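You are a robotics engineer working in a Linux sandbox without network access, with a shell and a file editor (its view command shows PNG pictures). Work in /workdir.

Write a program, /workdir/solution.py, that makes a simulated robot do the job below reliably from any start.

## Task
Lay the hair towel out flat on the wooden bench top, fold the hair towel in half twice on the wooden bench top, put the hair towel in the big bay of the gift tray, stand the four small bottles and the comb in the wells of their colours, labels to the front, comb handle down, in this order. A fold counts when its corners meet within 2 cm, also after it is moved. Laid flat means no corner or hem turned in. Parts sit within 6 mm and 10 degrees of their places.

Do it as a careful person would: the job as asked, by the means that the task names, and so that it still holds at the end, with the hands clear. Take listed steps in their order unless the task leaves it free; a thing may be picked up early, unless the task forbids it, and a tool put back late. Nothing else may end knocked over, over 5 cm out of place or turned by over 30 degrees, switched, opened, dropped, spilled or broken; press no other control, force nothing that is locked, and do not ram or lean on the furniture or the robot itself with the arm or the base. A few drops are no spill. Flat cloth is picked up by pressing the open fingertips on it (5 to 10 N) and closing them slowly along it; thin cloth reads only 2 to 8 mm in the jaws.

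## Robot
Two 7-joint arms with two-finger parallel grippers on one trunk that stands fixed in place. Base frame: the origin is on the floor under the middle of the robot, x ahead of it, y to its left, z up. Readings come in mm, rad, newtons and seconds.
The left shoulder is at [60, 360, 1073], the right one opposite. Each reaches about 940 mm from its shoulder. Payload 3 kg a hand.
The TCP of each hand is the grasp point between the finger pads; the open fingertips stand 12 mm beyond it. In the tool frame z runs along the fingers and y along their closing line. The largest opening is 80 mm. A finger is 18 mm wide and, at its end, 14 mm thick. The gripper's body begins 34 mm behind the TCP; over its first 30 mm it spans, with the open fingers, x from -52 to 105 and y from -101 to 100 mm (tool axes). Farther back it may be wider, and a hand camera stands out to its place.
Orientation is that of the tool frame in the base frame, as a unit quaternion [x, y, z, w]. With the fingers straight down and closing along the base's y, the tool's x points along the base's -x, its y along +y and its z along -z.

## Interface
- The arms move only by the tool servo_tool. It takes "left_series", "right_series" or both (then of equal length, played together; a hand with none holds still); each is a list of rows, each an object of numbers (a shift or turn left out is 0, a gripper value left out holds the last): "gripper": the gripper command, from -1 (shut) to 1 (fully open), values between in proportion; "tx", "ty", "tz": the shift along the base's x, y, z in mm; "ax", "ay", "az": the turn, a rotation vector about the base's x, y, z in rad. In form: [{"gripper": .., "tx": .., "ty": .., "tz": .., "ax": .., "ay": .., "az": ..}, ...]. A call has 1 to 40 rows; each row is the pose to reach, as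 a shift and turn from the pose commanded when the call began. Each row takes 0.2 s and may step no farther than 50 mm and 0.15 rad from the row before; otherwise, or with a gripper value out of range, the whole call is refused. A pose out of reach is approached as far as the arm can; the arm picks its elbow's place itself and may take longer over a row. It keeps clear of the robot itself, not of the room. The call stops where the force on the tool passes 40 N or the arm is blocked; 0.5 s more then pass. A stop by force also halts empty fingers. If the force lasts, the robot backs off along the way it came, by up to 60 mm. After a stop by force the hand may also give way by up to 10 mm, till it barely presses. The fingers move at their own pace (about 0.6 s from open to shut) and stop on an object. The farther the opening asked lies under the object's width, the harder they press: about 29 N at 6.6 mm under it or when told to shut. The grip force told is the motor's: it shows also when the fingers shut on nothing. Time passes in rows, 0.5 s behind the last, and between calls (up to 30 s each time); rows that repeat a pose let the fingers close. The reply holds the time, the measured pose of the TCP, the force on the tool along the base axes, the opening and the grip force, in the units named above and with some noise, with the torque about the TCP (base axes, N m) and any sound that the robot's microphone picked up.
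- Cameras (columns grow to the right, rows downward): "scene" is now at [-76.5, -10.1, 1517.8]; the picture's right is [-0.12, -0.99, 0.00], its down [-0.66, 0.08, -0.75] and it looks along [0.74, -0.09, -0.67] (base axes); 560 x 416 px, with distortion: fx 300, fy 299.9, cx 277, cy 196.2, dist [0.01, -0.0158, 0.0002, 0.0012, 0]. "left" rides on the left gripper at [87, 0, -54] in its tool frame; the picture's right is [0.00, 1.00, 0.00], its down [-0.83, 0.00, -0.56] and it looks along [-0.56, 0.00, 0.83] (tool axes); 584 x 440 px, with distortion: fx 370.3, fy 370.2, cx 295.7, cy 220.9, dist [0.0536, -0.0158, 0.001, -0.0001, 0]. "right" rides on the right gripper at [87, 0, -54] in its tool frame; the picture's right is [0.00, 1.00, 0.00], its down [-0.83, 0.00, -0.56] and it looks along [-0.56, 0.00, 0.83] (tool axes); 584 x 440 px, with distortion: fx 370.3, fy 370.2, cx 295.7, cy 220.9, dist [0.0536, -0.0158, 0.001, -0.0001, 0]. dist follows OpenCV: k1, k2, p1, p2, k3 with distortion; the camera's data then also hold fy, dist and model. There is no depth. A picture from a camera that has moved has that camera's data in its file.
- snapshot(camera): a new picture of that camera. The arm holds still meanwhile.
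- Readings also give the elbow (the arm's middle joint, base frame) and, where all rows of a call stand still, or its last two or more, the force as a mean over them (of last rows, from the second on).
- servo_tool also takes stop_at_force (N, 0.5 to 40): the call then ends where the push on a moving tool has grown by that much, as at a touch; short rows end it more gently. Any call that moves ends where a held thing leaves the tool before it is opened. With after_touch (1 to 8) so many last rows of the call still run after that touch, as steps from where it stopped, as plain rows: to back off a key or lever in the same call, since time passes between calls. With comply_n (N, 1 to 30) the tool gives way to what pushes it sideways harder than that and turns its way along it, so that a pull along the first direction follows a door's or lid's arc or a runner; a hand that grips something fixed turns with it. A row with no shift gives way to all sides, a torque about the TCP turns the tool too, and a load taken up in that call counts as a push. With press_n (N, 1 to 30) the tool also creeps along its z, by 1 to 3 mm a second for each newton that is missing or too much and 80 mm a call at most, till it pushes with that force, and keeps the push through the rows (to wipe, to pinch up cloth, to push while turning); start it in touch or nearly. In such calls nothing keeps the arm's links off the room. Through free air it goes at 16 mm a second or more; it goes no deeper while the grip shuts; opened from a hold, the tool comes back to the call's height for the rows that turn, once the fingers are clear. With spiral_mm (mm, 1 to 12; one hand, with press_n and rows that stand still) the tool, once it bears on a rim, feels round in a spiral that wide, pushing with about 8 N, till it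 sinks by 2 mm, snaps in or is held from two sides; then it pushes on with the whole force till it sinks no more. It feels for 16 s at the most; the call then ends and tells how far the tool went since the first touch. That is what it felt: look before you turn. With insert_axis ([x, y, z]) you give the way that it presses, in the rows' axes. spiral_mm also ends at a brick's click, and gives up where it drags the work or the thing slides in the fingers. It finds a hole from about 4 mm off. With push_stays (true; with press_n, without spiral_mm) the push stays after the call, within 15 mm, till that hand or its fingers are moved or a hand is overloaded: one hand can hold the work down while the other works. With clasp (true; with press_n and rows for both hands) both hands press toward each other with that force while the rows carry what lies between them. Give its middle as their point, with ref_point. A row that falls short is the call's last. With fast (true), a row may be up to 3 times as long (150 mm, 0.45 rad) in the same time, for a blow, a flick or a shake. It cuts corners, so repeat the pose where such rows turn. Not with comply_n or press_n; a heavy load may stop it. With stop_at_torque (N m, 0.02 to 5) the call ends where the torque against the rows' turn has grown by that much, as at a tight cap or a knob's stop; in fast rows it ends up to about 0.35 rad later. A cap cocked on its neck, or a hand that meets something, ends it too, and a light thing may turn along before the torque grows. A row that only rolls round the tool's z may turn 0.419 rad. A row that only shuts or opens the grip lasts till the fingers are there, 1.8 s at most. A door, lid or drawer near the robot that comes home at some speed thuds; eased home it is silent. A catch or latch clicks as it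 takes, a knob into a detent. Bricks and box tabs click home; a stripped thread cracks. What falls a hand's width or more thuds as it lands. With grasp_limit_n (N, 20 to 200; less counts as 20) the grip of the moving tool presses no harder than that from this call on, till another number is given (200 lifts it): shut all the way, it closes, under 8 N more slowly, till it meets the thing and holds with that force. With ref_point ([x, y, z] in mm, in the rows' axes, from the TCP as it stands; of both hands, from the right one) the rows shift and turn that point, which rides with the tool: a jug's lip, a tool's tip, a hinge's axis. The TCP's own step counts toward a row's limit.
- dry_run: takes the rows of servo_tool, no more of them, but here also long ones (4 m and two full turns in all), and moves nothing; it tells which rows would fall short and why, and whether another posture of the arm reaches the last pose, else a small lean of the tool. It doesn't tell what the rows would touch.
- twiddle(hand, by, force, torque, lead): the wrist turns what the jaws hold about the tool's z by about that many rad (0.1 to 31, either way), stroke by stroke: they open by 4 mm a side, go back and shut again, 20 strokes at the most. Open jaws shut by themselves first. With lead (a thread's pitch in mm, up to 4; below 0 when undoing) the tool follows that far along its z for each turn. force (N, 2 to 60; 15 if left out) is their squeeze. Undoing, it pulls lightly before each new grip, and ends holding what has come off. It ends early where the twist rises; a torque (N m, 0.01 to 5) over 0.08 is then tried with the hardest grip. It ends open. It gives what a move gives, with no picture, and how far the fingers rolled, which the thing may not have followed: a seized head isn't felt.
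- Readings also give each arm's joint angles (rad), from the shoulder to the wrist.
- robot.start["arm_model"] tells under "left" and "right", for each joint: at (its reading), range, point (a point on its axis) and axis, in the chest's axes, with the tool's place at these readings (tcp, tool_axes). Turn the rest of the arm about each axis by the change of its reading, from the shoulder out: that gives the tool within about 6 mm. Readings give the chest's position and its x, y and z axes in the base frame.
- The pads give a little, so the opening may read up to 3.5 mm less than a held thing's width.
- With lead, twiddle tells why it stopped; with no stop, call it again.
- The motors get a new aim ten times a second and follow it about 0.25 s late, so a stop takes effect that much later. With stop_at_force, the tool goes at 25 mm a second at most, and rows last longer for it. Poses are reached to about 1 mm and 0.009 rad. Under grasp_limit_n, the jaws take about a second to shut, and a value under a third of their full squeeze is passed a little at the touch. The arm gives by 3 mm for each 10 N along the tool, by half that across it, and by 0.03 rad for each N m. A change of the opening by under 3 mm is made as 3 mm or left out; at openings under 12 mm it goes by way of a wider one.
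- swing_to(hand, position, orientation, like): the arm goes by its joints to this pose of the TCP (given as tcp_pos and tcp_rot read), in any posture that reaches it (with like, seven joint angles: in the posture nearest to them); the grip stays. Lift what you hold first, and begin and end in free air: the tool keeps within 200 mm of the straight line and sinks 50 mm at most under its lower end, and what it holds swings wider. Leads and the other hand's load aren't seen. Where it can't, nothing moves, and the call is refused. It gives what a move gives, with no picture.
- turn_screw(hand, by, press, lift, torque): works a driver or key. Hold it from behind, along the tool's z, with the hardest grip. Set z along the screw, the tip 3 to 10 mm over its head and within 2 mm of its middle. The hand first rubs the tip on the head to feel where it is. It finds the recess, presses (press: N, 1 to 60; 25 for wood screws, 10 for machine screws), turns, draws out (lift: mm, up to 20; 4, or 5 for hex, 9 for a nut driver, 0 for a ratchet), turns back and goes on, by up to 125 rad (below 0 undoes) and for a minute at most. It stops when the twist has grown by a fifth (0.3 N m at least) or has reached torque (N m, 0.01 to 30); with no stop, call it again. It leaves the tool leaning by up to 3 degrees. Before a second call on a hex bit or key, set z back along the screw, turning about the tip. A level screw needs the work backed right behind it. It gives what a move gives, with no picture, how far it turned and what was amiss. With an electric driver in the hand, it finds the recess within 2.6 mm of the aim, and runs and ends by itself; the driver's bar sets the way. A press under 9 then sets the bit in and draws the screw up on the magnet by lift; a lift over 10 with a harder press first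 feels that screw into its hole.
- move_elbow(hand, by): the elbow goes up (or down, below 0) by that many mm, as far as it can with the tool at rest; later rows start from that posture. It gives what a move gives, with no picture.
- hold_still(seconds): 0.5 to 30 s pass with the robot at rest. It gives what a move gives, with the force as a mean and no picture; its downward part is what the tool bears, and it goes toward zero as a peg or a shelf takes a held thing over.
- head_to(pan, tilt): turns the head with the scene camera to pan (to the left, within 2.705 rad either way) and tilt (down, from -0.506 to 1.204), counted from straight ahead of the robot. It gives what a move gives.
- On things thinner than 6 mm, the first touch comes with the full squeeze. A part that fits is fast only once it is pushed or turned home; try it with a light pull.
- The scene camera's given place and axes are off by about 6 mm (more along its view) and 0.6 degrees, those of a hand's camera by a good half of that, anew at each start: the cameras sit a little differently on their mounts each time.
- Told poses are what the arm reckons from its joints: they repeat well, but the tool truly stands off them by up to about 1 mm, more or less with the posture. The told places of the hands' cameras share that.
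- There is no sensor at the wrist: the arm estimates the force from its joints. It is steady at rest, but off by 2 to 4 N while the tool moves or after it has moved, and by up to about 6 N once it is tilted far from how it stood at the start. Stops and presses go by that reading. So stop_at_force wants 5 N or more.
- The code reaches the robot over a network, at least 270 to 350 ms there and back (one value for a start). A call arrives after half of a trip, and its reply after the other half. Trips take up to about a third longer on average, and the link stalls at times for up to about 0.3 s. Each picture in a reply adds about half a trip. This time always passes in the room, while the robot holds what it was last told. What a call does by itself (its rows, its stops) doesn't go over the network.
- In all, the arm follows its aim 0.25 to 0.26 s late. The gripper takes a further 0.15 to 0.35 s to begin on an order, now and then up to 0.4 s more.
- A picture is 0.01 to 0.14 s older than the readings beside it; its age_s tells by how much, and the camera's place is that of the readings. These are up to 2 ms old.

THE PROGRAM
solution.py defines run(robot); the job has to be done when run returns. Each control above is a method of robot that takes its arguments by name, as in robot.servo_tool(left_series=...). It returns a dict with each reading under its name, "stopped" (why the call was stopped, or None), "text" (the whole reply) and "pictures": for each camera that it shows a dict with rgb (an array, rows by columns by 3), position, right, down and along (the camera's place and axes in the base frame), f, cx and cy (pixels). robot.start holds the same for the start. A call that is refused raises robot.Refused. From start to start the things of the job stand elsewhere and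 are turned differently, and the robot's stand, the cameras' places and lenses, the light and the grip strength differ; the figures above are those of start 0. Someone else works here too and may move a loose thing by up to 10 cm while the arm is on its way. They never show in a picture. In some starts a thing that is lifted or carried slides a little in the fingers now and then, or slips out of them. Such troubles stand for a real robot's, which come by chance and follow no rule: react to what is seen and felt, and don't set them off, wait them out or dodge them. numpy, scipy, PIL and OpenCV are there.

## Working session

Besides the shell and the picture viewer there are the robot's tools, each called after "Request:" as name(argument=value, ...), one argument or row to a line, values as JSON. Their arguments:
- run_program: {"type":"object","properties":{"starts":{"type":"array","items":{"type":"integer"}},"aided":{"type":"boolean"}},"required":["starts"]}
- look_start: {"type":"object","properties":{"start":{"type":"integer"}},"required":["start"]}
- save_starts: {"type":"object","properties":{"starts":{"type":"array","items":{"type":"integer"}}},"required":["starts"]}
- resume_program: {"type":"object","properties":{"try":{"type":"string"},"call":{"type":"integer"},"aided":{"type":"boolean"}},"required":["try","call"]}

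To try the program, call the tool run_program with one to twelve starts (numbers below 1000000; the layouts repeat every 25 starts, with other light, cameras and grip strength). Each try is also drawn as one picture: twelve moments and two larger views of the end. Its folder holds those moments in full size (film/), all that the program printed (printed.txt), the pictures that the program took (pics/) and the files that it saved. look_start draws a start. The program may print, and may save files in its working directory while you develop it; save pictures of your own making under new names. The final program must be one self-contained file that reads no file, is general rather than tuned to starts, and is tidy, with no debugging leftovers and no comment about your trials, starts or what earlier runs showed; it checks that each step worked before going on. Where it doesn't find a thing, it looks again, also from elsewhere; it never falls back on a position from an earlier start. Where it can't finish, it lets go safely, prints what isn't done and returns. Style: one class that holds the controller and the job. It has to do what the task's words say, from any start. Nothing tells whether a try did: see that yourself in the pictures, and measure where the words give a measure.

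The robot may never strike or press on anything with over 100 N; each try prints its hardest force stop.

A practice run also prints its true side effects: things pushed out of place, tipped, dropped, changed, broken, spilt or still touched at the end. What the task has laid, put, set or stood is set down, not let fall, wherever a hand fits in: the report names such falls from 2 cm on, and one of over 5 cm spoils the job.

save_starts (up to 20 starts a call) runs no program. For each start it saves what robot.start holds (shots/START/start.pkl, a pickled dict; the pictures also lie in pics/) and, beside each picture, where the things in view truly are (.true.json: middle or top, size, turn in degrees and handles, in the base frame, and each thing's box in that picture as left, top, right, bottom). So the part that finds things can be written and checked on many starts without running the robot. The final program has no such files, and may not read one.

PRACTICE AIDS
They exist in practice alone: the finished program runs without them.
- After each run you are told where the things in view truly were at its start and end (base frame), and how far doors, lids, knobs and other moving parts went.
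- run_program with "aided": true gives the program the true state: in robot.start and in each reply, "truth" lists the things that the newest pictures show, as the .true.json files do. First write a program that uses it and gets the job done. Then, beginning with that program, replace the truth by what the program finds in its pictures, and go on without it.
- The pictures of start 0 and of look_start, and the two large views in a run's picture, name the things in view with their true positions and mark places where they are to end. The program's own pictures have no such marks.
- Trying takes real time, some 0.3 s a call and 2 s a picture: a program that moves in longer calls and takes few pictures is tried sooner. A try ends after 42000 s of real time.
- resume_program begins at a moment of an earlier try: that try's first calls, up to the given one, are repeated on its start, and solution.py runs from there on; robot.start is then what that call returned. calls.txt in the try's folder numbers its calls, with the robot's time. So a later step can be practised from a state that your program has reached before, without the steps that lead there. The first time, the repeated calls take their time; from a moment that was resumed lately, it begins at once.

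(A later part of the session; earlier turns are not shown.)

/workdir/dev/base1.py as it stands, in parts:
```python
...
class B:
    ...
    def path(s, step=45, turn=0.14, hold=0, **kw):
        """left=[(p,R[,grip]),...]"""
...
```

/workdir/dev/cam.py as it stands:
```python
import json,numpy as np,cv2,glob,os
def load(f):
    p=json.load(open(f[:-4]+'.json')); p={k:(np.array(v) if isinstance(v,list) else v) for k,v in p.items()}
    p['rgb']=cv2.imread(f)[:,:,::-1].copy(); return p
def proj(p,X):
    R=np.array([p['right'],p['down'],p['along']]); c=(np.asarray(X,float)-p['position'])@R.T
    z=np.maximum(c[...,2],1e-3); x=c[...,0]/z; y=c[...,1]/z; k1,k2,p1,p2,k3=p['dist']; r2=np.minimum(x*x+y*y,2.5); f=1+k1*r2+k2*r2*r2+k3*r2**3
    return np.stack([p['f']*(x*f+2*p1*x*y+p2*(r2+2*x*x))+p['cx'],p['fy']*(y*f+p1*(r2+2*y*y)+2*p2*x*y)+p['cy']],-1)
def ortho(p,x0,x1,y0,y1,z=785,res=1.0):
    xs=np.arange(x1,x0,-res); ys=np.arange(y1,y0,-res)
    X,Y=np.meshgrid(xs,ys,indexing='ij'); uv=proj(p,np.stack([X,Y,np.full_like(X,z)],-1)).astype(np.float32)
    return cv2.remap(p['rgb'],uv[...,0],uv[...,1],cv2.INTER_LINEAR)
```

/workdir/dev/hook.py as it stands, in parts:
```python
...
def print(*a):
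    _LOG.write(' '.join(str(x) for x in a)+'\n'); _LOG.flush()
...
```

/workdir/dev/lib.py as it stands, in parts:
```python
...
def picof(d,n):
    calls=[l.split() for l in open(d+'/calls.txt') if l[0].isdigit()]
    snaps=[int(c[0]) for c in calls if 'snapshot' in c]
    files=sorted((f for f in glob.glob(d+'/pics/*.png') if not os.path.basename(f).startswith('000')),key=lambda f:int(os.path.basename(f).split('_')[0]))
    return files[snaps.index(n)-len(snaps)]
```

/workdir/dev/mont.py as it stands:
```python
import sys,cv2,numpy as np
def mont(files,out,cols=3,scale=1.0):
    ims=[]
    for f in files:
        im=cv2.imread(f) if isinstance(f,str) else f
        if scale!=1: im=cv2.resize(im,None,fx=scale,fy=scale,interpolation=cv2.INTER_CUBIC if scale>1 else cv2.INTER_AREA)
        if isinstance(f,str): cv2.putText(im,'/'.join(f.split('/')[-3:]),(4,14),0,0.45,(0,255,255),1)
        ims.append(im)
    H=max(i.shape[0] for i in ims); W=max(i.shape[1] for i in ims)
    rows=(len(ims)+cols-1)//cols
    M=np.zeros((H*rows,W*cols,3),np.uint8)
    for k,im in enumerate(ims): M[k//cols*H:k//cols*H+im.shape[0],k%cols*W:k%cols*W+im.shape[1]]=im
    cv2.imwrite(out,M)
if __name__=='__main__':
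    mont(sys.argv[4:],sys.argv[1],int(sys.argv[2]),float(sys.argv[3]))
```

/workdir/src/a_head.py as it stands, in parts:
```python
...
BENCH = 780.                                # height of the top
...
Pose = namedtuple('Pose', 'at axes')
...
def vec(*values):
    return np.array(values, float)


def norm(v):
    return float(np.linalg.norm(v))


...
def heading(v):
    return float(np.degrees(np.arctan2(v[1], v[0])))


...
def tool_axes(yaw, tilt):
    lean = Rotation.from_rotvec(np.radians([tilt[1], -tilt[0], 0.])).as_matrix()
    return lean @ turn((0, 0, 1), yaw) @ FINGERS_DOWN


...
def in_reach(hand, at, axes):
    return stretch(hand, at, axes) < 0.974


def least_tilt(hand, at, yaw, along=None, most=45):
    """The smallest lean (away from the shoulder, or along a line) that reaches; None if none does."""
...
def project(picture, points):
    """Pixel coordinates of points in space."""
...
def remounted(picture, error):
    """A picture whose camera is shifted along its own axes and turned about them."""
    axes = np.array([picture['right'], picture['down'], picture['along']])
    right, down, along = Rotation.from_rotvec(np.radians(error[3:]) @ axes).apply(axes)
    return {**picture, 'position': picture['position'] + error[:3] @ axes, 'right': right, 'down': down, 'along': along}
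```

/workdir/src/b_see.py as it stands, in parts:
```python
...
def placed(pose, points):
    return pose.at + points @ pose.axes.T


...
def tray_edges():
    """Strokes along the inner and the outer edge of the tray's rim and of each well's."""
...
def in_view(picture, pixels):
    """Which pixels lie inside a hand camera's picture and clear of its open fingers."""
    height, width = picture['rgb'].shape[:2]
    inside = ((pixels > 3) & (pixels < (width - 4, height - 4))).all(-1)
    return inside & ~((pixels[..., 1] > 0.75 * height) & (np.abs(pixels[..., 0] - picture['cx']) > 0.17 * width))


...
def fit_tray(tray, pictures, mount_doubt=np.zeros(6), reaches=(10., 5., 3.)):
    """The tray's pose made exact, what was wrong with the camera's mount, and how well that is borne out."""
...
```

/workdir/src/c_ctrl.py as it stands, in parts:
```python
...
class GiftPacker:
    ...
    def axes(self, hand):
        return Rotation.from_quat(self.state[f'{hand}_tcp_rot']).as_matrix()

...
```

```bash
cd /workdir; ls runs/050_start612 | head -30; ls runs/050_start612/pics | head -20; head -60 runs/050_start612/log.txt | cut -c1-220
```

```text
calls.txt
film
film.png
log.txt
packet_088.pk
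packet_305.pk
packet_570.pk
packet_723.pk
packet_730.pk
packet_753.pk
packet_758.pk
pics
printed.txt
solution.py
states.pkl
000_left.json
000_left.png
000_right.json
000_right.png
000_scene.json
000_scene.png
003_scene.json
003_scene.png
006_right.json
006_right.png
008_right.json
008_right.png
011_right.json
011_right.png
014_right.json
014_right.png
016_right.json
016_right.png
020_left.json
020_left.png
  traysupport 0.66
#13 t29 measure_tray [] -> None | w 80.0 80.0 | 
#18 t40 survey [left] -> [pic arr] | w 80.0 80.0 | [[791, 265, 783], [675, 179, 783], [582, 262, 783], [820, 197, 790]] 0.19
#18 t40 flat_corners  -> None | w 80.0 80.0 | 
#18 t40 near_hem  -> None | w 80.0 80.0 | 
#18 t40 top_hem [pic [<579,260 -52 a89 f0.3> <823,257 -147 a83 f5.7> <837,204 -177 a88 f11.4> <693,260 -83 a134 f23.3> <579,259 -51 a89 finf> <789,263 -110 a125 finf> <572,194 0 a148 finf> <715,124 88 a122 finf>]] -> Non
#20 t44 close_up [left <579,260 -52 a89 f0.3>] -> <582,262 -54 a83 f4.2> | w 80.0 80.0 | 
#23 t59 pinch  -> None | w 7.0 80.0 | [[791, 265, 783], [676, 178, 783], [600, 256, 839], [821, 200, 787]] 0.17
#25 t70 drag_out [left] -> None | w 5.1 80.0 | [[627, 87, 784], [584, 339, 801], [700, 576, 849], [612, 291, 783]] 0.42
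#27 t75 survey [right] -> [pic arr] | w 5.1 80.0 | [[627, 87, 784], [585, 338, 796], [699, 577, 849], [612, 291, 783]] 0.42
#29 t78 close_up [right <630,89 71 a78 finf>] -> <627,87 67 a86 f5.2> | w 5.1 80.0 | 
#32 t90 pinch  -> None | w 5.1 6.2 | [[629, 96, 813], [585, 338, 796], [699, 577, 849], [612, 290, 783]] 0.39
   #33 twist right servo_tool [-0.113, 0.714, 1.15, 1.358, -0.649, 1.466, -0.574] [600.3, 62.4, 1109.5] [298.9, -312.1, 1289.9]
   #36 twist right servo_tool [0.117, 1.295, 0.754, 0.913, -0.867, 0.956, -0.794] [789.4, 27.9, 822.6] [372.1, -266.2, 1101.0]
#36 t103 drape [255.78 438.75 790.00 90.00] -> None | w 5.1 5.1 | [[793, -6, 792], [583, 338, 785], [799, 515, 821], [602, 176, 783]] 0.52
#37 t106 let_go [left] -> None | w 44.1 5.1 | [[793, -7, 791], [583, 337, 785], [818, 511, 799], [602, 175, 783]] 0.58
#39 t110 survey [left] -> [pic arr] | w 80.0 5.1 | [[793, -7, 792], [583, 337, 785], [818, 511, 799], [602, 175, 783]] 0.58
#39 t110 top_hem [pic [<598,175 8 a94 f0.6> <579,337 -9 a92 f0.6> <823,513 -116 a48 f20.5>] <789,-7 90 a0 finf>] -> {left:<579,337 -9 a92 f0.6> right:<789,-7 90 a0 finf>} | w 80.0 5.1 | 
#41 t113 close_up [left <579,337 -9 a92 f0.6>] -> <581,338 -9 a91 f1.0> | w 80.0 5.1 | 
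#44 t122 pinch  -> None | w 4.3 5.1 | [[793, -6, 791], [602, 335, 841], [798, 510, 793], [603, 174, 783]] 0.54
   #45 twist right servo_tool [-0.168, 0.73, 1.208, 1.386, -0.681, 1.473, -1.337] [600.1, 53.2, 1109.5] [301.9, -323.0, 1289.0]
   #46 stopped stopped in row 3 (right hand): the force on the tool changed by as much as was asked; the commanded pose now l
   #48 twist right servo_tool [0.126, 1.335, 0.782, 0.89, -0.946, 0.859, -1.538] [799.0, 46.6, 822.5] [371.2, -261.9, 1089.9]
#48 t136 drape [209.78 369.00 800.00 135.00] -> None | w 3.9 4.7 | [[813, 30, 790], [820, 389, 825], [566, 404, 783], [610, -7, 783]] 0.74
#49 t140 let_go [left right] -> None | w 44.1 43.7 | [[799, 11, 783], [779, 412, 795], [566, 404, 783], [610, -7, 783]] 0.77
   #50 twist right servo_tool [-2.505, 0.925, 2.309, 2.45, -0.634, 1.447, 0.143] [400.3, -518.9, 1120.3] [-80.1, -538.9, 1308.0]
#52 t150 survey [left] -> [pic arr] | w 80.0 80.0 | [[799, 11, 783], [779, 412, 795], [566, 404, 783], [610, -7, 783]] 0.77
#52 t150 flat_corners  -> None | w 80.0 80.0 | 
#52 t150 near_hem  -> {left:<563,402 -49 a93 f0.3> right:<605,-4 57 a93 f0.4>} | w 80.0 80.0 | 
   #53 twist right servo_tool [-0.161, 0.887, 0.963, 1.653, -0.815, 1.058, -0.726] [612.5, 27.1, 889.0] [342.0, -337.0, 1236.0]
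#54 t155 close_up [left <563,402 -49 a93 f0.3>] -> <567,404 -50 a91 f0.9> | w 80.0 80.0 | 
#55 t155 close_up [right <605,-4 57 a93 f0.4>] -> <609,-5 56 a94 f1.3> | w 80.0 80.0 | 
#58 t164 pinch  -> None | w 4.3 4.3 | [[798, 9, 783], [775, 413, 796], [604, 396, 825], [649, 4, 829]] 0.67
   #59 twist right servo_tool [-0.187, 0.623, 1.117, 1.452, -0.555, 1.408, -0.632] [600.4, 35.9, 1109.8] [283.9, -326.9, 1307.9]
   #61 twist right servo_tool [0.147, 1.33, 0.667, 0.89, -0.853, 0.763, -0.787] [811.8, 30.9, 807.3] [370.9, -263.0, 1086.0]
#61 t174 drape [209.78 358.00 812.00] -> None | w 4.3 4.3 | [[555, -4, 783], [547, 414, 783], [802, 414, 796], [808, 4, 792]] 0.91
#62 t177 let_go [left right] -> None | w 44.1 44.1 | [[555, -4, 783], [547, 414, 783], [842, 418, 793], [850, 6, 793]] 1.00
   #63 twist right servo_tool [-2.506, 0.932, 2.313, 2.456, -0.641, 1.445, 0.147] [399.9, -519.4, 1120.5] [-81.1, -540.0, 1306.0]
#65 t186 survey [left] -> [pic arr] | w 80.0 80.0 | [[555, -4, 783], [547, 414, 783], [842, 418, 793], [850, 6, 793]] 1.00
#65 t186 flat_corners  -> [{left:<544,412 -45 a89 f0.2> right:<552,-1 47 a92 f0.3>} {left:<842,417 -133 a86 f0.4> right:<848,4 134 a85 f0.2>}] | w 80.0 80.0 | 
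   #66 twist right servo_tool [0.073, 1.248, 0.862, 0.874, -0.972, 0.93, -0.785] [827.6, 26.2, 909.7] [370.9, -274.1, 1121.9]
#67 t191 close_up [left <842,417 -133 a86 f0.4>] -> <843,417 -136 a93 f1.0> | w 80.0 80.0 | 
#68 t191 close_up [right <848,4 134 a85 f0.2>] -> <852,9 140 a92 f2.1> | w 80.0 80.0 | 
   #69 twist right servo_tool [-0.243, 0.841, 1.045, 1.819, -0.857, 1.014, -0.456] [565.8, 28.2, 889.9] [333.2, -354.0, 1253.0]
#70 t195 close_up [left <544,412 -45 a89 f0.2>] -> <547,413 -45 a89 f0.7> | w 80.0 80.0 | 
#71 t195 close_up [right <552,-1 47 a92 f0.3>] -> <556,-2 47 a92 f2.4> | w 80.0 80.0 | 
   #72 twist right servo_tool [-0.145, 0.956, 0.89, 1.808, -1.028, 0.864, -0.358] [568.5, 28.7, 800.6] [354.0, -338.2, 1213.1]
#74 t203 pinch  -> None | w 4.3 4.3 | [[594, 1, 827], [584, 402, 825], [838, 419, 792], [845, 2, 793]] 0.89
#76 t211 turn_over  -> None | w 60.5 60.1 | [[846, -4, 795], [835, 408, 798], [833, 418, 788], [848, 3, 791]] 0.52
#79 t213 fold_once  -> {left:[836.4, 421.3] right:[848.7, -2.9]} | w 80.0 80.0 | [[846, -4, 795], [835, 408, 798], [833, 418, 788], [848, 3, 791]] 0.52
   #80 twist right servo_tool [-2.499, 0.927, 2.306, 2.45, -0.641, 1.45, 0.143] [400.0, -520.1, 1118.9] [-79.0, -541.1, 1307.0]
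#83 t225 pinch  -> None | w 9.8 80.0 | [[847, 2, 795], [828, 388, 845], [809, 395, 832], [850, 9, 791]] 0.47
#85 t233 turn_over  -> None | w 80.0 80.0 | [[848, 3, 789], [845, 9, 799], [828, 29, 812], [850, 10, 785]] 0.27 MAX 32.8
#85 t233 fold_twice  -> [[773.2, 99.5] [-0.0, 1.0] 209.00 145.00] | w 80.0 80.0 | [[848, 3, 789], [845, 9, 799], [828, 29, 812], [850, 10, 785]] 0.27 MAX 32.8
#88 t242 find_packet [[[773.2, 99.5] [-0.0, 1.0] 209.00 145.00] 780.00] -> [[[768.6, 109.5] [-0.0, 1.0] 224.56 152.82] 17.56] | w 80.0 80.0 | [[848, 3, 789], [845, 9, 799], [828, 29, 812], [850, 10, 785]] 0.27 MAX 32.8
Folding the towel: the corners do not meet.
   #90 swing t: 250.1 left_tcp_pos: [401.3, 518.4, 1120.9] left_tcp_rot: [-0.001, 1.0, 0.001, 0.0] left_ft_force: [0.0, 1.2, -0.7] left_torque: [-0.08, -0.03, -0.1] left_width: 80.0 left_grip_force: 0.0 left_joint
   #91 twist right servo_tool [-1.241, -0.745, 0.656, 2.477, 0.449, 1.321, -0.841] [400.3, -519.0, 1120.0] [54.0, -187.0, 1350.0]
#93 t256 survey [left] -> [pic arr] | w 80.0 80.0 | [[848, 3, 789], [845, 9, 799], [828, 29, 812], [850, 10, 785]] 0.27 MAX 32.8
#93 t256 flat_corners  -> None | w 80.0 80.0 | 
```

```bash
cd /workdir; cat dev/lib.py; cat dev/sum.py; python3 dev/sum.py 050
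```

```text
import glob,json,sys,pickle
sys.path.insert(0,'/workdir/dev')
for _f in sorted(glob.glob('/workdir/src/[a-y]_*.py'))[:0]: pass
exec(''.join(open(f).read() for f in sorted(glob.glob('/workdir/src/[a-y]_*.py'))))
from cam import load,ortho
from mont import mont
np.set_printoptions(precision=1,suppress=True,linewidth=200)
import os
def picof(d,n):
    calls=[l.split() for l in open(d+'/calls.txt') if l[0].isdigit()]
    snaps=[int(c[0]) for c in calls if 'snapshot' in c]
    files=sorted((f for f in glob.glob(d+'/pics/*.png') if not os.path.basename(f).startswith('000')),key=lambda f:int(os.path.basename(f).split('_')[0]))
    return files[snaps.index(n)-len(snaps)]
import re,sys,glob
for d in sorted(glob.glob('/workdir/runs/'+sys.argv[1]+'*')):
    out=[]
    for l in open(d+'/log.txt'):
        n=re.match(r'\s*#(\d+)',l)
        if m:=re.search(r'find_packet .*?780.00\] -> .*\] (\S+)\] \| w.* MAX (\S+)',l): out.append('%.0f/%.0f'%(float(m[1]),float(m[2])))
        elif m:=re.search(r'find_packet .*?784.00\] -> .*\] (\S+)\] \| w.* MAX (\S+)',l): out.append('B%.0f/%.0f'%(float(m[1]),float(m[2])))
        elif re.match(r'(Laying|Folding|Standing|Giving|Not done|Done|Clearing|The |END|DROPPED)',l): out.append('['+re.sub(r'^(L)aying the towel out|^(F)olding the towel|^(S)tanding the things in their wells',lambda m:m[m.lastindex],l.strip())[:70 if l[0]!='N' else 200]+']')
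        elif 'stopped stopped' in l and 'left the tool' in l: out.append('slip#'+n[1])
        elif 'stopped stopped' in l and 'as much as was asked' not in l: out.append('STOP#'+n[1]+l.split('hand)')[-1][:50])
        elif 'swing t' in l: out.append('swing#'+n[1])
        elif 'out of reach' in l: out.append('oor#'+n[1])
        elif 'heard' in l: out.append(l.strip())
    print(d[-12:],' '.join(out))
050_start612 18/33 [F: the corners do not meet.] swing#90 slip#97 swing#106 swing#160 swing#266 17/11 [F: the corners do not meet.] slip#366 swing#467 slip#476 [L: stopped in row 12 (left hand): the held thing left the tool; the co] swing#531 17/11 [F: the corners do not meet.] swing#697 14/10 8/10 B15/13 B16/14 [S: the comb does not go in.] [Done.]
050_start613 7/11 8/12 B14/13 swing#125 [Done.]
050_start614 14/11 9/12 B16/15 B17/15 swing#125 swing#249 [Done.]
050_start615 14/11 12/12 B15/14 [Done.]
050_start616 slip#50 [L: stopped in row 8 (right hand): the held thing left the tool; the co] 7/11 7/11 B14/13 swing#175 [S: the conditioner does not go in.] slip#310 [S: stopped in row 4 (right hand): the held thing left the tool; the co] [Done.]
050_start617 15/17 [F: the corners do not meet.] swing#143 11/10 8/12 B15/14 [Done.]
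050_start618 swing#51 slip#86 [L: stopped in row 11 (right hand): the held thing left the tool; the c] swing#88 swing#105 slip#140 [L: stopped in row 2 (right hand): the held thing left the tool; the co] swing#205 [F: the towel is not folded evenly.] 11/7 8/8 B13/13 swing#342 [Done.]
050_start619 24/27 [F: the corners do not meet.] swing#206 swing#269 slip#304 [L: stopped in row 4 (right hand): the held thing left the tool; the co] slip#313 swing#322 swing#337 slip#356 [L: the left hand has no hold on the cloth.] swing#374 swing#411 14/10 11/10 B18/15 slip#541 [S: stopped in row 4 (right hand): the held thing left the tool; the co] [Done.]
050_start620 9/11 10/13 B13/15 swing#134 [S: the shampoo is not where it was.] [Done.]
050_start621 inf/33 [F: the corners do not meet.] swing#156 swing#171 slip#179 swing#202 9/11 8/12 B18/15 [Done.]
050_start622 slip#26 [L: stopped in row 18 (left hand): the held thing left the tool; the co] 11/11 10/13 B19/17 [F: the corners have moved apart.] swing#169 slip#205 swing#214 14/15 7/15 B15/16 swing#324 [Done.]
050_start623 swing#30 swing#58 14/14 11/15 B19/16 B17/16 swing#148 [Done.]
```

```bash
cd /workdir; cat dev/cam.py; for s in 612 619; do python3 - <<EOF
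exec(open('dev/lib.py').read())
d='runs/050_start$s'
H=pickle.load(open(d+'/states.pkl','rb')) if False else None
calls=[l.split() for l in open(d+'/calls.txt') if l[0].isdigit()]
snaps=[int(c[0]) for c in calls if 'snapshot' in c]
print(snaps[:30])
import __main__
H=pickle.load(open(d+'/states.pkl','rb'))
st=H[20][2]; tray=Pose(*st['tray']); print(tray.at,heading(tray.axes[:,0]))
for n in snaps[:40]:
    f=picof(d,n); cam=f.split('_')[-1][:-4]
    if cam=='scene': continue
    p=load(f); p={k:np.asarray(v) for k,v in p.items()}
    p=remounted(p,st['mount'][cam])
    vis=in_view(p,project(p,placed(tray,tray_edges()[:,0]))).mean()
    if vis<0.3: continue
    t,_,s=fit_tray(tray,[p],reaches=(14.,8.,4.))
    print(n,cam,round(vis,2),t.at-tray.at,round(heading(t.axes[:,0]),1),round(s,2))
EOF
done
```

```text
import json,numpy as np,cv2,glob,os
def load(f):
    p=json.load(open(f[:-4]+'.json')); p={k:(np.array(v) if isinstance(v,list) else v) for k,v in p.items()}
    p['rgb']=cv2.imread(f)[:,:,::-1].copy(); return p
def proj(p,X):
    R=np.array([p['right'],p['down'],p['along']]); c=(np.asarray(X,float)-p['position'])@R.T
    z=np.maximum(c[...,2],1e-3); x=c[...,0]/z; y=c[...,1]/z; k1,k2,p1,p2,k3=p['dist']; r2=np.minimum(x*x+y*y,2.5); f=1+k1*r2+k2*r2*r2+k3*r2**3
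    return np.stack([p['f']*(x*f+2*p1*x*y+p2*(r2+2*x*x))+p['cx'],p['fy']*(y*f+p1*(r2+2*y*y)+2*p2*x*y)+p['cy']],-1)
def ortho(p,x0,x1,y0,y1,z=785,res=1.0):
    xs=np.arange(x1,x0,-res); ys=np.arange(y1,y0,-res)
    X,Y=np.meshgrid(xs,ys,indexing='ij'); uv=proj(p,np.stack([X,Y,np.full_like(X,z)],-1)).astype(np.float32)
    return cv2.remap(p['rgb'],uv[...,0],uv[...,1],cv2.INTER_LINEAR)
[3, 5, 7, 9, 11, 13, 16, 18, 20, 27, 29, 39, 41, 52, 54, 55, 65, 67, 68, 70, 71, 78, 79, 88, 93, 95, 103, 109, 111, 118]
[ 704.5 -139.6  780. ] -0.14447902638155882
7 right 1.0 [ 0.3 -0.1  0. ] -0.2 0.65
9 right 0.96 [-0.1 -0.1  0. ] -0.0 0.63
11 right 0.76 [-0.1  0.2  0. ] -0.1 0.71
13 right 0.7 [0.  0.4 0. ] -0.3 0.65
18 left 0.43 [-7.2  2.7  0. ] -0.2 0.72
39 left 0.43 [22.3  4.3  0. ] 0.9 0.32
52 left 0.43 [-7.5  2.9  0. ] -0.2 0.73
65 left 0.41 [-7.5  2.6  0. ] -0.2 0.73
88 right 0.34 [-2.  -8.4  0. ] -1.6 0.71
93 left 0.43 [-9.2 -6.8  0. ] -1.5 0.72
109 left 0.42 [-8.5 -6.9  0. ] -1.5 0.74
122 left 0.42 [-9.  -6.7  0. ] -1.5 0.74
136 left 0.43 [-8.6 -6.5  0. ] -1.5 0.73
157 left 0.41 [ 6.  -5.6  0. ] -0.5 0.13
163 left 0.41 [-8.6 -7.   0. ] -1.5 0.75
[3, 5, 7, 9, 11, 13, 16, 18, 20, 27, 29, 39, 41, 52, 54, 55, 65, 67, 68, 70, 71, 78, 79, 88, 91, 93, 100, 104, 106, 113]
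[ 703.2 -189.   780. ] 0.1741586567416301
7 right 1.0 [ 0.3 -0.1  0. ] 0.1 0.7
9 right 0.97 [-0. -0.  0.] 0.2 0.72
11 right 0.77 [-0.1 -0.1  0. ] 0.2 0.69
13 right 0.71 [0.  0.1 0. ] 0.1 0.69
18 left 0.43 [-3.9  2.   0. ] -0.2 0.75
39 left 0.42 [-11.2  -7.    0. ] -5.5 0.18
52 left 0.44 [-3.5  1.7  0. ] -0.3 0.75
65 left 0.43 [-3.3  1.9  0. ] -0.2 0.75
88 right 0.33 [-0.8 -7.7  0. ] -0.9 0.72
91 left 0.43 [-5.2 -6.6  0. ] -1.2 0.76
104 left 0.43 [-5.3 -6.9  0. ] -1.2 0.73
117 left 0.43 [-5.1 -6.6  0. ] -1.2 0.72
130 left 0.43 [-4.9 -6.9  0. ] -1.2 0.74
143 left 0.42 [-5.4 -6.4  0. ] -1.1 0.75
156 left 0.43 [-5.5 -6.7  0. ] -1.1 0.75
```

```bash
cd /workdir; python3 - <<'EOF'
exec(open('dev/lib.py').read())
import re
rows=[]
for d in sorted(glob.glob('runs/04[4-9]_*')+glob.glob('runs/050_*')):
    if not os.path.exists(d+'/log.txt'): continue
    mid=None
    for l in open(d+'/log.txt'):
        if m:=re.search(r'drape \[(\S+) 358',l): mid=float(m[1])
        if m:=re.search(r'flat_corners  -> \[\{left:<(\S+),(\S+) .*right:<(\S+),(\S+) .*left:<(\S+),(\S+) .*right:<(\S+),(\S+) ',l):
            if mid is not None: rows.append((mid-209,float(m[4])-(mid-209),float(m[8])-(mid-209)))
            mid=None
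r=np.array(rows); print(len(r)); print(np.percentile(r[:,1],[0,5,25,50,75,95,100]),np.percentile(r[:,2],[0,5,25,50,75,95,100]))
for y in (-60,-50,0,15,25):
    for x in (826,):
        print(y,least_tilt('right',vec(x,y+21,BENCH+18),90.),least_tilt('right',vec(845,y+21,BENCH+130),90.), in_reach('right',vec(570,y+30,BENCH+20),tool_axes(90,vec(3,0))))
EOF
grep -h "find_packet" runs/050_*/log.txt | head -0; cat dev/r4.py
```

```text
48
[-14.   -9.3  -4.   -2.    0.    2.6  12. ] [-4.  -2.6  1.   2.   4.   6.2  8. ]
-60 [13.8  5.8] [17.6  7.2] True
-50 [14.7  6.3] [18.4  7.8] True
0 [22.4 11.1] [25.2 12.2] True
15 [24.9 12.9] [26.8 13.5] True
25 [27.4 14.5] [28.4 14.7] True
def rel(j):
    c=np.array(j.seen['hair towel']['own_corners']); return max(norm(p[:2]-q[:2]) for p in c for q in c)
def run(robot):
    j=Dev(robot)
    for t in robot.start.get('truth',[]): j.seen[t['name']]=t
    j.glance_at_tray(); j.calibrate('right'); j.measure_tray(); j.park('right'); j.calibrate('left')
    for k in range(3):
        r=''
        try:
            t0=j.state['t']; f=j.lay_flat(); r+='lay %.0fs'%(j.state['t']-t0)
            p,_=j.find_packet(j.fold_twice(j.fold_once(*f))); r+=' fold %.0f'%rel(j)
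            p=j.bring_to_edge(p); r+=' edge %.0f'%rel(j)
            p=j.lay_in_bay(p); r+=' laid %.0f %s'%(rel(j),(np.array(j.seen['hair towel']['centre'])-placed(j.tray,BAY))[:2].astype(int))
            j.settle_in_bay(p); r+=' end %.0f %s'%(rel(j),(np.array(j.seen['hair towel']['centre'])-placed(j.tray,BAY))[:2].astype(int))
        except Setback as e: r+=' FAILED %s'%e
        print('RES n%d'%j.n,r)
    j.dump(); j.put_down()
```

```bash
cd /workdir; grep -n -B22 -A6 "does not go in" runs/050_start612/log.txt | grep -v "twist\|way " | cut -c1-260; echo ======; grep -n -B22 -A6 "does not go in" runs/050_start616/log.txt | grep -v "twist\|way " | cut -c1-260
```

```text
561-  inspect comb [567.8, -355.4, 788.0] [-0.2, 0.0, 57.3] -177.98 0.70 0.00 0.00 | T [568.0, -359.0] z788.0 y-90.0 t0
562-PLAN comb 3.25 6.00 [0.0, -5.0, 112.0] [[567.2, -350.3, 900.0] 92.02 [0.2, -0.0] None] [[824.4, -239.6, 896.0] 178.50 [0.0, 0.0] None]
563-  hover comb [0.7, -1.4, 0.0] 0.49 1.00 | T [568.0, -359.0] z788.0 y-90.0 t0
564-  shut 5.90 6.00 30.50 [0.1, 0.2, -0.4]
566-  held comb [-1.2, 2.3, -0.0] [0.1, 0.1, 0.0] 0.60 slid [0.3, -0.6, -5.0] [0.4, -0.4, 0.0] 0.53 [643.5, -322.7, 826.0] 5.90 | T [644.0, -326.0] z826.0 y-63.0 t0
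567-  held comb [3.1, 0.3, -0.0] [0.1, 0.2, -0.0] 0.22 slid [1.8, 0.4, -2.3] [0.4, 0.1, -0.0] 0.22 [829.2, -239.3, 819.5] 5.90 | T [833.0, -240.0] z819.0 y-2.0 t0
568-  tray [828.3, -239.4, 784.0] 0.48
569-   #872 stopped stopped in row 11 (right hand): the force on the tool changed by as much as was asked; the commanded pose now 
570-  down [0.2, -0.7, 24.1] [0.50 1.10 2.20]
571-  held comb [2.2, 0.3, 0.0] [-0.7, -0.2, -0.0] 0.21 slid [1.6, 0.2, -3.5] [-0.1, -0.1, -0.0] 0.18 [827.6, -239.0, 819.8] 5.90 | T [827.0, -240.0] z820.0 y-1.0 t1
572-  tray [828.3, -239.3, 784.0] 0.50
573-   #875 stopped stopped in row 10 (right hand): the force on the tool changed by as much as was asked; the commanded pose now 
574-  down [1.2, -0.3, 23.8] [-0.30 -0.60 1.40]
575-  held comb [-0.4, 0.2, 0.0] [0.2, -0.1, -0.0] 0.22 slid [0.3, 0.2, -4.1] [0.2, -0.1, -0.0] 0.23 [827.5, -239.7, 819.6] 5.90 | T [825.0, -240.0] z819.0 y-1.0 t1
576-  tray [826.2, -239.2, 784.0] 0.46
577-   #878 stopped stopped in row 9 (right hand): the force on the tool changed by as much as was asked; the commanded pose now l
578-  down [0.4, 0.3, 24.1] [1.40 1.00 -0.10]
580-   #881 stopped stopped in row 20 (right hand): the force on the tool changed by as much as was asked; the commanded pose now 
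581:#882 t2557 transfer  -> !! the comb does not go in | w 80.0 19.1 | 
582:Standing the things in their wells: the comb does not go in.
583-  traysupport 0.56
584-#892 t2581 measure_tray [] -> None | w 80.0 80.0 | 
586-  not kept comb [0.9, 5.6, 0.0] 0.58
587-  search comb [568.4, -349.7, 788.0] [0.0, 0.0, 1.0] -178.41 0.58
======
132-  down [-0.1, -1.1, 0.1] [-0.90 -2.10 1.40]
133-#230 t621 transfer  -> None | w 79.5 35.9 | 
134-  inspect shampoo [836.0, -266.5, 783.4] [-0.5, -0.5, 57.3] 179.21 0.61 0.00 0.00 | T [835.0, -267.0] z784.0 y-92.0 t0
135-  inspect conditioner [629.0, -595.7, 787.4] [0.0, 0.0, 57.3] 165.64 0.74 0.00 0.00 | T [628.0, -595.0] z788.0 y-105.0 t0
136-PLAN conditioner 16.45 23.00 [0.0, 0.0, 86.0] [[629.0, -595.7, 873.4] 75.64 [7.4, 29.1] None] [[835.3, -315.4, 870.0] 89.64 [0.2, 30.0] None]
137-  hover conditioner [0.2, 1.0, 0.0] 0.70 0.98 | T [628.0, -595.0] z788.0 y-105.0 t0
138-  shut 22.60 23.00 20.30 [0.0, -0.4, -0.2]
140-  held conditioner [1.2, 1.6, -0.0] [0.4, 0.3, -0.0] 0.43 slid [0.8, 0.1, -5.4] [0.1, -0.9, -0.0] 0.58 [691.8, -542.8, 832.1] 22.60 | T [692.0, -543.0] z833.0 y-102.0 t0
141-  held conditioner [-0.1, -2.6, 0.0] [0.5, 1.6, -0.0] 0.45 slid [-0.7, -2.5, -5.5] [1.0, 1.1, -0.0] 0.30 [835.1, -315.8, 820.1] 22.60 | T [835.0, -316.0] z821.0 y-91.0 t0
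142-  tray [836.3, -314.1, 784.0] 0.41
143-   #253 stopped stopped in row 10 (right hand): the force on the tool changed by as much as was asked; the commanded pose now 
144-  down [-0.6, -0.9, 22.1] [-0.40 -3.10 1.60]
145-  held conditioner [0.8, -0.6, 0.0] [-0.5, 0.3, -0.0] 0.39 slid [1.0, -0.3, -5.0] [-0.6, 0.2, -0.0] 0.29 [836.2, -314.1, 820.5] 22.60 | T [836.0, -313.0] z821.0 y-90.0 t2
146-  tray [836.0, -313.6, 784.0] 0.45
147-   #256 stopped stopped in row 10 (right hand): the force on the tool changed by as much as was asked; the commanded pose now 
148-  down [0.9, -0.4, 22.7] [-0.90 -3.40 1.20]
149-  held conditioner [-0.6, 0.0, -0.0] [0.5, 0.5, -0.0] 0.44 slid [-0.7, 0.6, -5.4] [0.5, 0.0, -0.0] 0.38 [835.8, -313.4, 819.9] 22.60 | T [835.0, -312.0] z820.0 y-91.0 t2
150-  tray [836.3, -312.7, 784.0] 0.44
151-   #259 stopped stopped in row 9 (right hand): the force on the tool changed by as much as was asked; the commanded pose now l
152-  down [-0.6, 0.8, 22.8] [-2.40 -3.80 1.70]
154:#263 t692 transfer  -> !! the conditioner does not go in | w 79.5 35.5 | 
155:Standing the things in their wells: the conditioner does not go in.
156-  traysupport 0.59
157-#273 t714 measure_tray [] -> None | w 79.5 79.5 | 
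158-  inspect conditioner [629.8, -596.1, 787.7] [0.0, 0.0, 57.3] 165.81 0.74 0.00 0.00 | T [629.0, -595.0] z788.0 y-105.0 t0
159-PLAN conditioner 16.05 23.00 [0.0, 0.0, 86.0] [[629.8, -596.1, 873.7] 75.81 [7.4, 29.1] None] [[835.5, -315.5, 870.0] 89.61 [0.2, 30.0] None]
160-  hover conditioner [0.5, 0.9, 0.0] 0.70 0.98 | T [629.0, -595.0] z788.0 y-105.0 t0
161-  shut 22.60 23.00 22.90 [0.4, 0.3, -0.2]
```

```bash
cd /workdir; python3 - <<'EOF'
import re,glob,numpy as np,ast
np.set_printoptions(precision=1,suppress=True)
tot=0
for d in sorted(glob.glob('runs/04[5-9]_*')+glob.glob('runs/050_*')):
    try: L=[l for l in open(d+'/log.txt') if re.match(r'\s*(held|tray |down|PLAN|#\d+ t\d+ transfer)',l)]
    except: continue
    k=0
    for i,l in enumerate(L):
        if l.startswith('PLAN'): k=0
        if l.startswith('  down') and L[i-1].startswith('  tray') and L[i-2].startswith('  held'):
            h=L[i-2]; v=[np.array(ast.literal_eval(x)) for x in re.findall(r'\[[^\[\]]*\]',h)]
            me=float(re.search(r'\] (\S+) slid',h)[1])
            seat=np.array(ast.literal_eval(re.search(r'\[.*\]',L[i-1])[0])); sup=float(L[i-1].split()[-1])
            down=np.array(ast.literal_eval(re.search(r'\[[^\]]*\]',l)[0]))
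            diff=(seat-v[4]-v[0])[:2]
            tot+=k==0
            if np.linalg.norm(diff)>3.3 or down[2]>12 or k: print(d[-12:],h.split()[1],k,'diff',diff,'%.1f'%np.linalg.norm(diff),'held',v[0][:2],me,'sup',sup,'OK' if down[2]<12 else 'FAIL',down[:2])
            k+=1
print(tot)
EOF
```

```text
045_start112 serum 0 diff [-0.3 -3.6] 3.6 held [0.2 2.1] 0.24 sup 0.48 OK [-0.3  1.3]
045_start122 serum 0 diff [-2.1  3.4] 4.0 held [ 1.9 -2. ] 0.42 sup 0.46 OK [ 1.8 -1. ]
045_start307 comb 0 diff [ 3.6 -0.4] 3.6 held [-2.3 -0.8] 0.13 sup 0.46 OK [-1.2  0.4]
045_start416 conditioner 0 diff [0.4 3.3] 3.3 held [-1.6 -2.6] 0.47 sup 0.29 OK [ 0.7 -1.3]
047_start500 serum 0 diff [-3.3  0.8] 3.4 held [3.6 0.1] 0.44 sup 0.65 OK [1.1 0.4]
048_start603 comb 0 diff [-3.2  0.9] 3.3 held [2.9 0.6] 0.23 sup 0.61 OK [1.8 0.9]
048_start605 conditioner 0 diff [1.5 2.5] 2.9 held [-0.5 -1.1] 0.48 sup 0.32 FAIL [-0.2 -0.4]
048_start605 conditioner 1 diff [-1.3 -2.6] 2.9 held [0.5 1.4] 0.52 sup 0.31 OK [-0.2  0.8]
048_start605 serum 0 diff [-1.9  3. ] 3.6 held [ 0.8 -2.6] 0.41 sup 0.48 OK [ 0.2 -0.8]
048_start606 shampoo 0 diff [-1.1  0.1] 1.1 held [0.6 0.7] 0.63 sup 0.73 FAIL [ 0.9 -0.3]
048_start606 shampoo 1 diff [ 1.2 -0.2] 1.2 held [-0.3 -0.1] 0.64 sup 0.72 FAIL [ 0.8 -0. ]
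048_start606 shampoo 2 diff [-0.2 -0.4] 0.4 held [-0.1 -0.2] 0.69 sup 0.73 FAIL [ 0.4 -0. ]
048_start606 shampoo 0 diff [-0.1  1.4] 1.4 held [-0.6 -0.5] 0.63 sup 0.59 FAIL [-0.6 -1.4]
048_start606 shampoo 1 diff [ 0.6 -0.9] 1.1 held [-0.1  0.6] 0.71 sup 0.57 FAIL [ 0.2 -0.4]
048_start606 shampoo 2 diff [ 0.8 -0.3] 0.9 held [-0.   0.3] 0.77 sup 0.58 FAIL [ 0.1 -1. ]
048_start606 shampoo 0 diff [2.  1.5] 2.5 held [ 0.3 -0.7] 0.45 sup 0.64 FAIL [-0.7 -0. ]
048_start606 shampoo 1 diff [0.2 0.5] 0.5 held [-0.3 -0.3] 0.44 sup 0.61 FAIL [-0.  0.]
048_start606 shampoo 2 diff [ 0.1 -0.3] 0.3 held [0.4 0.3] 0.49 sup 0.65 FAIL [0.6 0.2]
048_start606 shampoo 0 diff [0.5 1.3] 1.4 held [-0.1  0.3] 0.63 sup 0.75 FAIL [0.2 0.5]
048_start606 shampoo 1 diff [0.1 0.1] 0.1 held [-0.2  0.4] 0.66 sup 0.74 FAIL [0.3 0.4]
048_start606 shampoo 2 diff [0.6 0.6] 0.8 held [ 0.2 -0.4] 0.65 sup 0.74 FAIL [ 0.8 -0. ]
048_start606 shampoo 0 diff [2.2 1.2] 2.5 held [-0.7 -0.5] 0.68 sup 0.55 FAIL [-1. -1.]
048_start606 shampoo 1 diff [-0.6 -0.7] 0.9 held [0.4 1.4] 0.85 sup 0.62 OK [ 0.4 -0. ]
048_start606 conditioner 0 diff [1.8 3.2] 3.7 held [-0.4 -1.2] 0.44 sup 0.38 OK [-0.7 -2.3]
050_start612 comb 0 diff [-4.  -0.4] 4.0 held [3.1 0.3] 0.22 sup 0.48 FAIL [ 0.2 -0.7]
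050_start612 comb 1 diff [-1.5 -0.6] 1.6 held [2.2 0.3] 0.21 sup 0.5 FAIL [ 1.2 -0.3]
050_start612 comb 2 diff [-0.9  0.3] 0.9 held [-0.4  0.2] 0.22 sup 0.46 FAIL [0.4 0.3]
050_start613 conditioner 0 diff [1.1 3.9] 4.1 held [ 0.3 -3.3] 0.41 sup 0.26 FAIL [-0.9 -0.6]
050_start613 conditioner 1 diff [ 0.  -2.8] 2.8 held [-0.4  0.2] 0.44 sup 0.29 OK [ 0.  -0.1]
050_start614 conditioner 0 diff [0.8 3.6] 3.7 held [ 0.5 -1.5] 0.52 sup 0.44 OK [-0.3 -1.8]
050_start616 conditioner 0 diff [1.3 4.3] 4.5 held [-0.1 -2.6] 0.45 sup 0.41 FAIL [-0.6 -0.9]
050_start616 conditioner 1 diff [-1.   1.1] 1.5 held [ 0.8 -0.6] 0.39 sup 0.45 FAIL [ 0.9 -0.4]
050_start616 conditioner 2 diff [1.1 0.7] 1.3 held [-0.6  0. ] 0.44 sup 0.44 FAIL [-0.6  0.8]
050_start621 conditioner 0 diff [-0.2  4.7] 4.7 held [ 0.1 -3.4] 0.41 sup 0.31 OK [ 0.7 -2. ]
050_start622 serum 0 diff [-2.6  3.6] 4.4 held [ 1.1 -4.2] 0.32 sup 0.52 OK [ 0.9 -1.6]
050_start623 conditioner 0 diff [1.8 3.4] 3.8 held [-0.3 -3. ] 0.46 sup 0.37 OK [-0.2 -0.7]
050_start623 serum 0 diff [-0.7  3.3] 3.4 held [ 1.3 -2.9] 0.43 sup 0.53 OK [ 0.6 -0.4]
179
```

```bash
cd /workdir; ls shots | sort -n | tr '\n' ' '; python3 - <<'EOF'
import pickle,glob,json,numpy as np,os
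for s in range(25):
    d=f'shots/{s}'
    if not os.path.exists(d): print(s,'none'); continue
    st=pickle.load(open(d+'/start.pkl','rb'))
    T={}
    for f in glob.glob(d+'/pics/*.true.json'):
        j=json.load(open(f))
        for t in (j if isinstance(j,list) else j.get('things',[])): T[t['name']]=t
    if s==0: print(list(T)); print(T.get('gift tray')); print([ (k,v) for k,v in T.items() if 'bench' in k])
    g=lambda n:(T[n].get('centre') or T[n].get('top'))[:2]+[T[n].get('yaw')] if n in T else None
    print(s,st['chest position'],'tray',g('gift tray'),'towel',g('hair towel'),'comb',g('comb'),'sh',g('mini shampoo'),st['left_tcp_pos'],st['right_tcp_pos'])
EOF
```

```text
0 1 2 3 4 5 6 7 8 9 10 11 12 13 14 15 16 17 18 19 20 21 22 23 24 25 26 ['hair towel', 'wooden bench top', 'big bay of the gift tray', 'mini shampoo', 'mini conditioner', 'hair oil', 'hair serum', 'comb']
None
[('wooden bench top', {'name': 'wooden bench top', 'top': [770.0, -250.0, 780.0], 'size': [1480.0, 490.0], 'yaw': -90.0})]
0 [-0.1, 0.0, 1073.0] tray None towel [697.0, -17.0, None] comb [568.0, -559.0, -90.0] sh [574.0, -681.0, 14.0] [571.0, 35.6, 1053.7] [230.3, -743.8, 1028.3]
1 [0.0, 0.1, 1072.9] tray [705.0, -240.0, -90.0] towel [718.0, 123.0, None] comb [568.0, -459.0, -90.0] sh [754.0, -407.0, 34.0] [406.3, 57.3, 1111.3] [466.9, -385.9, 1102.2]
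2 [-0.0, 0.1, 1073.0] tray None towel [710.0, 88.0, None] comb [568.0, -459.0, -90.0] sh [696.0, -483.0, 106.0] [686.9, 104.3, 1082.6] [405.1, -333.1, 1129.2]
3 [-0.2, -0.1, 1073.0] tray [705.0, -140.0, -90.0] towel [704.0, 199.0, None] comb [568.0, -359.0, -90.0] sh [725.0, -377.0, 123.0] [611.0, 241.1, 1118.3] [559.2, -273.2, 1069.3]
4 [-0.1, 0.1, 1072.9] tray None towel [684.0, 83.0, None] comb [562.0, -454.0, -88.0] sh [574.0, -400.0, -165.0] [622.7, 138.3, 1085.7] [298.8, -705.3, 1037.4]
5 [-0.2, 0.1, 1072.8] tray [705.0, -240.0, -90.0] towel [743.0, 124.0, None] comb [568.0, -459.0, -90.0] sh [661.0, -626.0, -119.0] [333.9, 31.9, 1117.2] [528.2, -349.9, 1153.0]
6 [-0.2, -0.1, 1072.9] tray [705.0, -240.0, -90.0] towel [662.0, 118.0, None] comb [568.0, -459.0, -90.0] sh [692.0, -577.0, 156.0] [334.0, 30.4, 1143.3] [585.0, -351.5, 1085.1]
7 [0.0, -0.2, 1072.9] tray None towel [720.0, 80.0, None] comb [564.0, -456.0, -90.0] sh [641.0, -613.0, 2.0] [406.5, 59.4, 1092.3] [438.6, -415.7, 1094.0]
8 [0.1, -0.1, 1073.0] tray [705.0, -240.0, -90.0] towel [724.0, 82.0, None] comb [568.0, -459.0, -90.0] sh [715.0, -447.0, 54.0] [406.5, 52.9, 1067.5] [456.5, -467.2, 1038.8]
9 [0.2, 0.0, 1072.9] tray [705.0, -290.0, -90.0] towel [693.0, 22.0, None] comb [568.0, -509.0, -90.0] sh [757.0, -608.0, -112.0] [524.8, -42.4, 1045.0] [510.2, -472.1, 1101.4]
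10 [-0.1, -0.2, 1073.0] tray [705.0, -240.0, -90.0] towel [636.0, 122.0, None] comb [568.0, -459.0, -90.0] sh [642.0, -385.0, -7.0] [599.0, 127.9, 1139.8] [505.7, -368.2, 1103.2]
11 [0.2, 0.2, 1073.0] tray [705.0, -340.0, -90.0] towel [707.0, 35.0, None] comb [568.0, -559.0, -90.0] sh [538.0, -685.0, 69.0] [517.2, 8.3, 1147.9] [484.7, -477.6, 1138.7]
12 [0.1, -0.0, 1073.0] tray [705.0, -140.0, -90.0] towel [694.0, 206.0, None] comb [568.0, -359.0, -90.0] sh [721.0, -360.0, -141.0] [526.8, 152.1, 1087.8] [520.4, -238.5, 1151.3]
13 [-0.1, 0.1, 1073.0] tray [705.0, -240.0, -90.0] towel [658.0, 52.0, None] comb [568.0, -459.0, -90.0] sh [763.0, -448.0, -107.0] [408.3, 42.2, 1075.0] [423.6, -317.7, 1089.5]
14 [-0.1, 0.1, 1073.0] tray None towel [720.0, 21.0, None] comb [568.0, -559.0, -90.0] sh [583.0, -699.0, 94.0] [575.0, 22.9, 1112.8] [254.8, -731.9, 1056.9]
15 [0.2, -0.0, 1072.9] tray [705.0, -240.0, -90.0] towel [699.0, 66.0, None] comb [568.0, -459.0, -90.0] sh [621.0, -594.0, -147.0] [409.1, 32.1, 1095.9] [494.8, -431.4, 1087.1]
16 [0.0, 0.0, 1072.9] tray None towel [608.0, 13.0, None] comb [568.0, -559.0, -90.0] sh [530.0, -692.0, -96.0] [407.5, 53.5, 1079.8] [249.0, -735.0, 1077.6]
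17 [-0.1, 0.1, 1073.2] tray [705.0, -240.0, -90.0] towel [742.0, 141.0, None] comb [568.0, -459.0, -90.0] sh [731.0, -458.0, -55.0] [498.7, 134.0, 1044.3] [494.3, -361.0, 1069.0]
18 [0.1, -0.0, 1073.0] tray None towel [622.0, 26.0, None] comb [568.0, -509.0, -90.0] sh [606.0, -461.0, 112.0] [485.3, -7.1, 1073.2] [250.7, -733.7, 1046.7]
19 [-0.1, 0.0, 1073.1] tray None towel [672.0, 196.0, None] comb [564.0, -403.0, -88.0] sh [731.0, -465.0, -166.0] [516.5, 178.1, 1086.9] [332.0, -679.6, 1049.3]
20 [-0.0, -0.1, 1073.1] tray [705.0, -240.0, -90.0] towel [653.0, 89.0, None] comb [568.0, -459.0, -90.0] sh [646.0, -390.0, -140.0] [408.7, 39.0, 1085.4] [516.3, -330.8, 1032.5]
21 [-0.1, -0.0, 1073.0] tray [705.0, -240.0, -90.0] towel [658.0, 131.0, None] comb [563.0, -454.0, -92.0] sh [739.0, -452.0, 20.0] [479.4, 74.2, 1048.9] [563.4, -339.7, 1055.5]
22 [-0.1, -0.1, 1073.2] tray None towel [653.0, 25.0, None] comb [568.0, -559.0, -90.0] sh [747.0, -607.0, -76.0] [485.3, -4.9, 1111.2] [255.0, -731.7, 1047.6]
23 [0.1, -0.1, 1073.2] tray [705.0, -240.0, -90.0] towel [725.0, 84.0, None] comb [562.0, -455.0, -90.0] sh [742.0, -423.0, 19.0] [407.9, 45.3, 1073.1] [541.4, -417.2, 1099.2]
24 [-0.2, -0.0, 1073.1] tray None towel [665.0, 109.0, None] comb [568.0, -459.0, -90.0] sh [707.0, -552.0, 12.0] [566.4, 158.1, 1108.0] [307.5, -699.0, 1088.9]
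```

```bash
cd /workdir; cat dev/mont.py; python3 - <<'EOF'
exec(open('dev/lib.py').read())
ims=[]
for s in (613,614,615,616,620,623):
    d=f'runs/050_start{s}'
    fs=sorted(glob.glob(d+'/pics/*_right.png'))
    ims.append(cv2.resize(cv2.imread(fs[3]),None,fx=.75,fy=.75))
cv2.imwrite('/tmp/m.png',np.vstack([np.hstack(ims[:3]),np.hstack(ims[3:])]))
EOF
```

```text
import sys,cv2,numpy as np
def mont(files,out,cols=3,scale=1.0):
    ims=[]
    for f in files:
        im=cv2.imread(f) if isinstance(f,str) else f
        if scale!=1: im=cv2.resize(im,None,fx=scale,fy=scale,interpolation=cv2.INTER_CUBIC if scale>1 else cv2.INTER_AREA)
        if isinstance(f,str): cv2.putText(im,'/'.join(f.split('/')[-3:]),(4,14),0,0.45,(0,255,255),1)
        ims.append(im)
    H=max(i.shape[0] for i in ims); W=max(i.shape[1] for i in ims)
    rows=(len(ims)+cols-1)//cols
    M=np.zeros((H*rows,W*cols,3),np.uint8)
    for k,im in enumerate(ims): M[k//cols*H:k//cols*H+im.shape[0],k%cols*W:k%cols*W+im.shape[1]]=im
    cv2.imwrite(out,M)
if __name__=='__main__':
    mont(sys.argv[4:],sys.argv[1],int(sys.argv[2]),float(sys.argv[3]))
```

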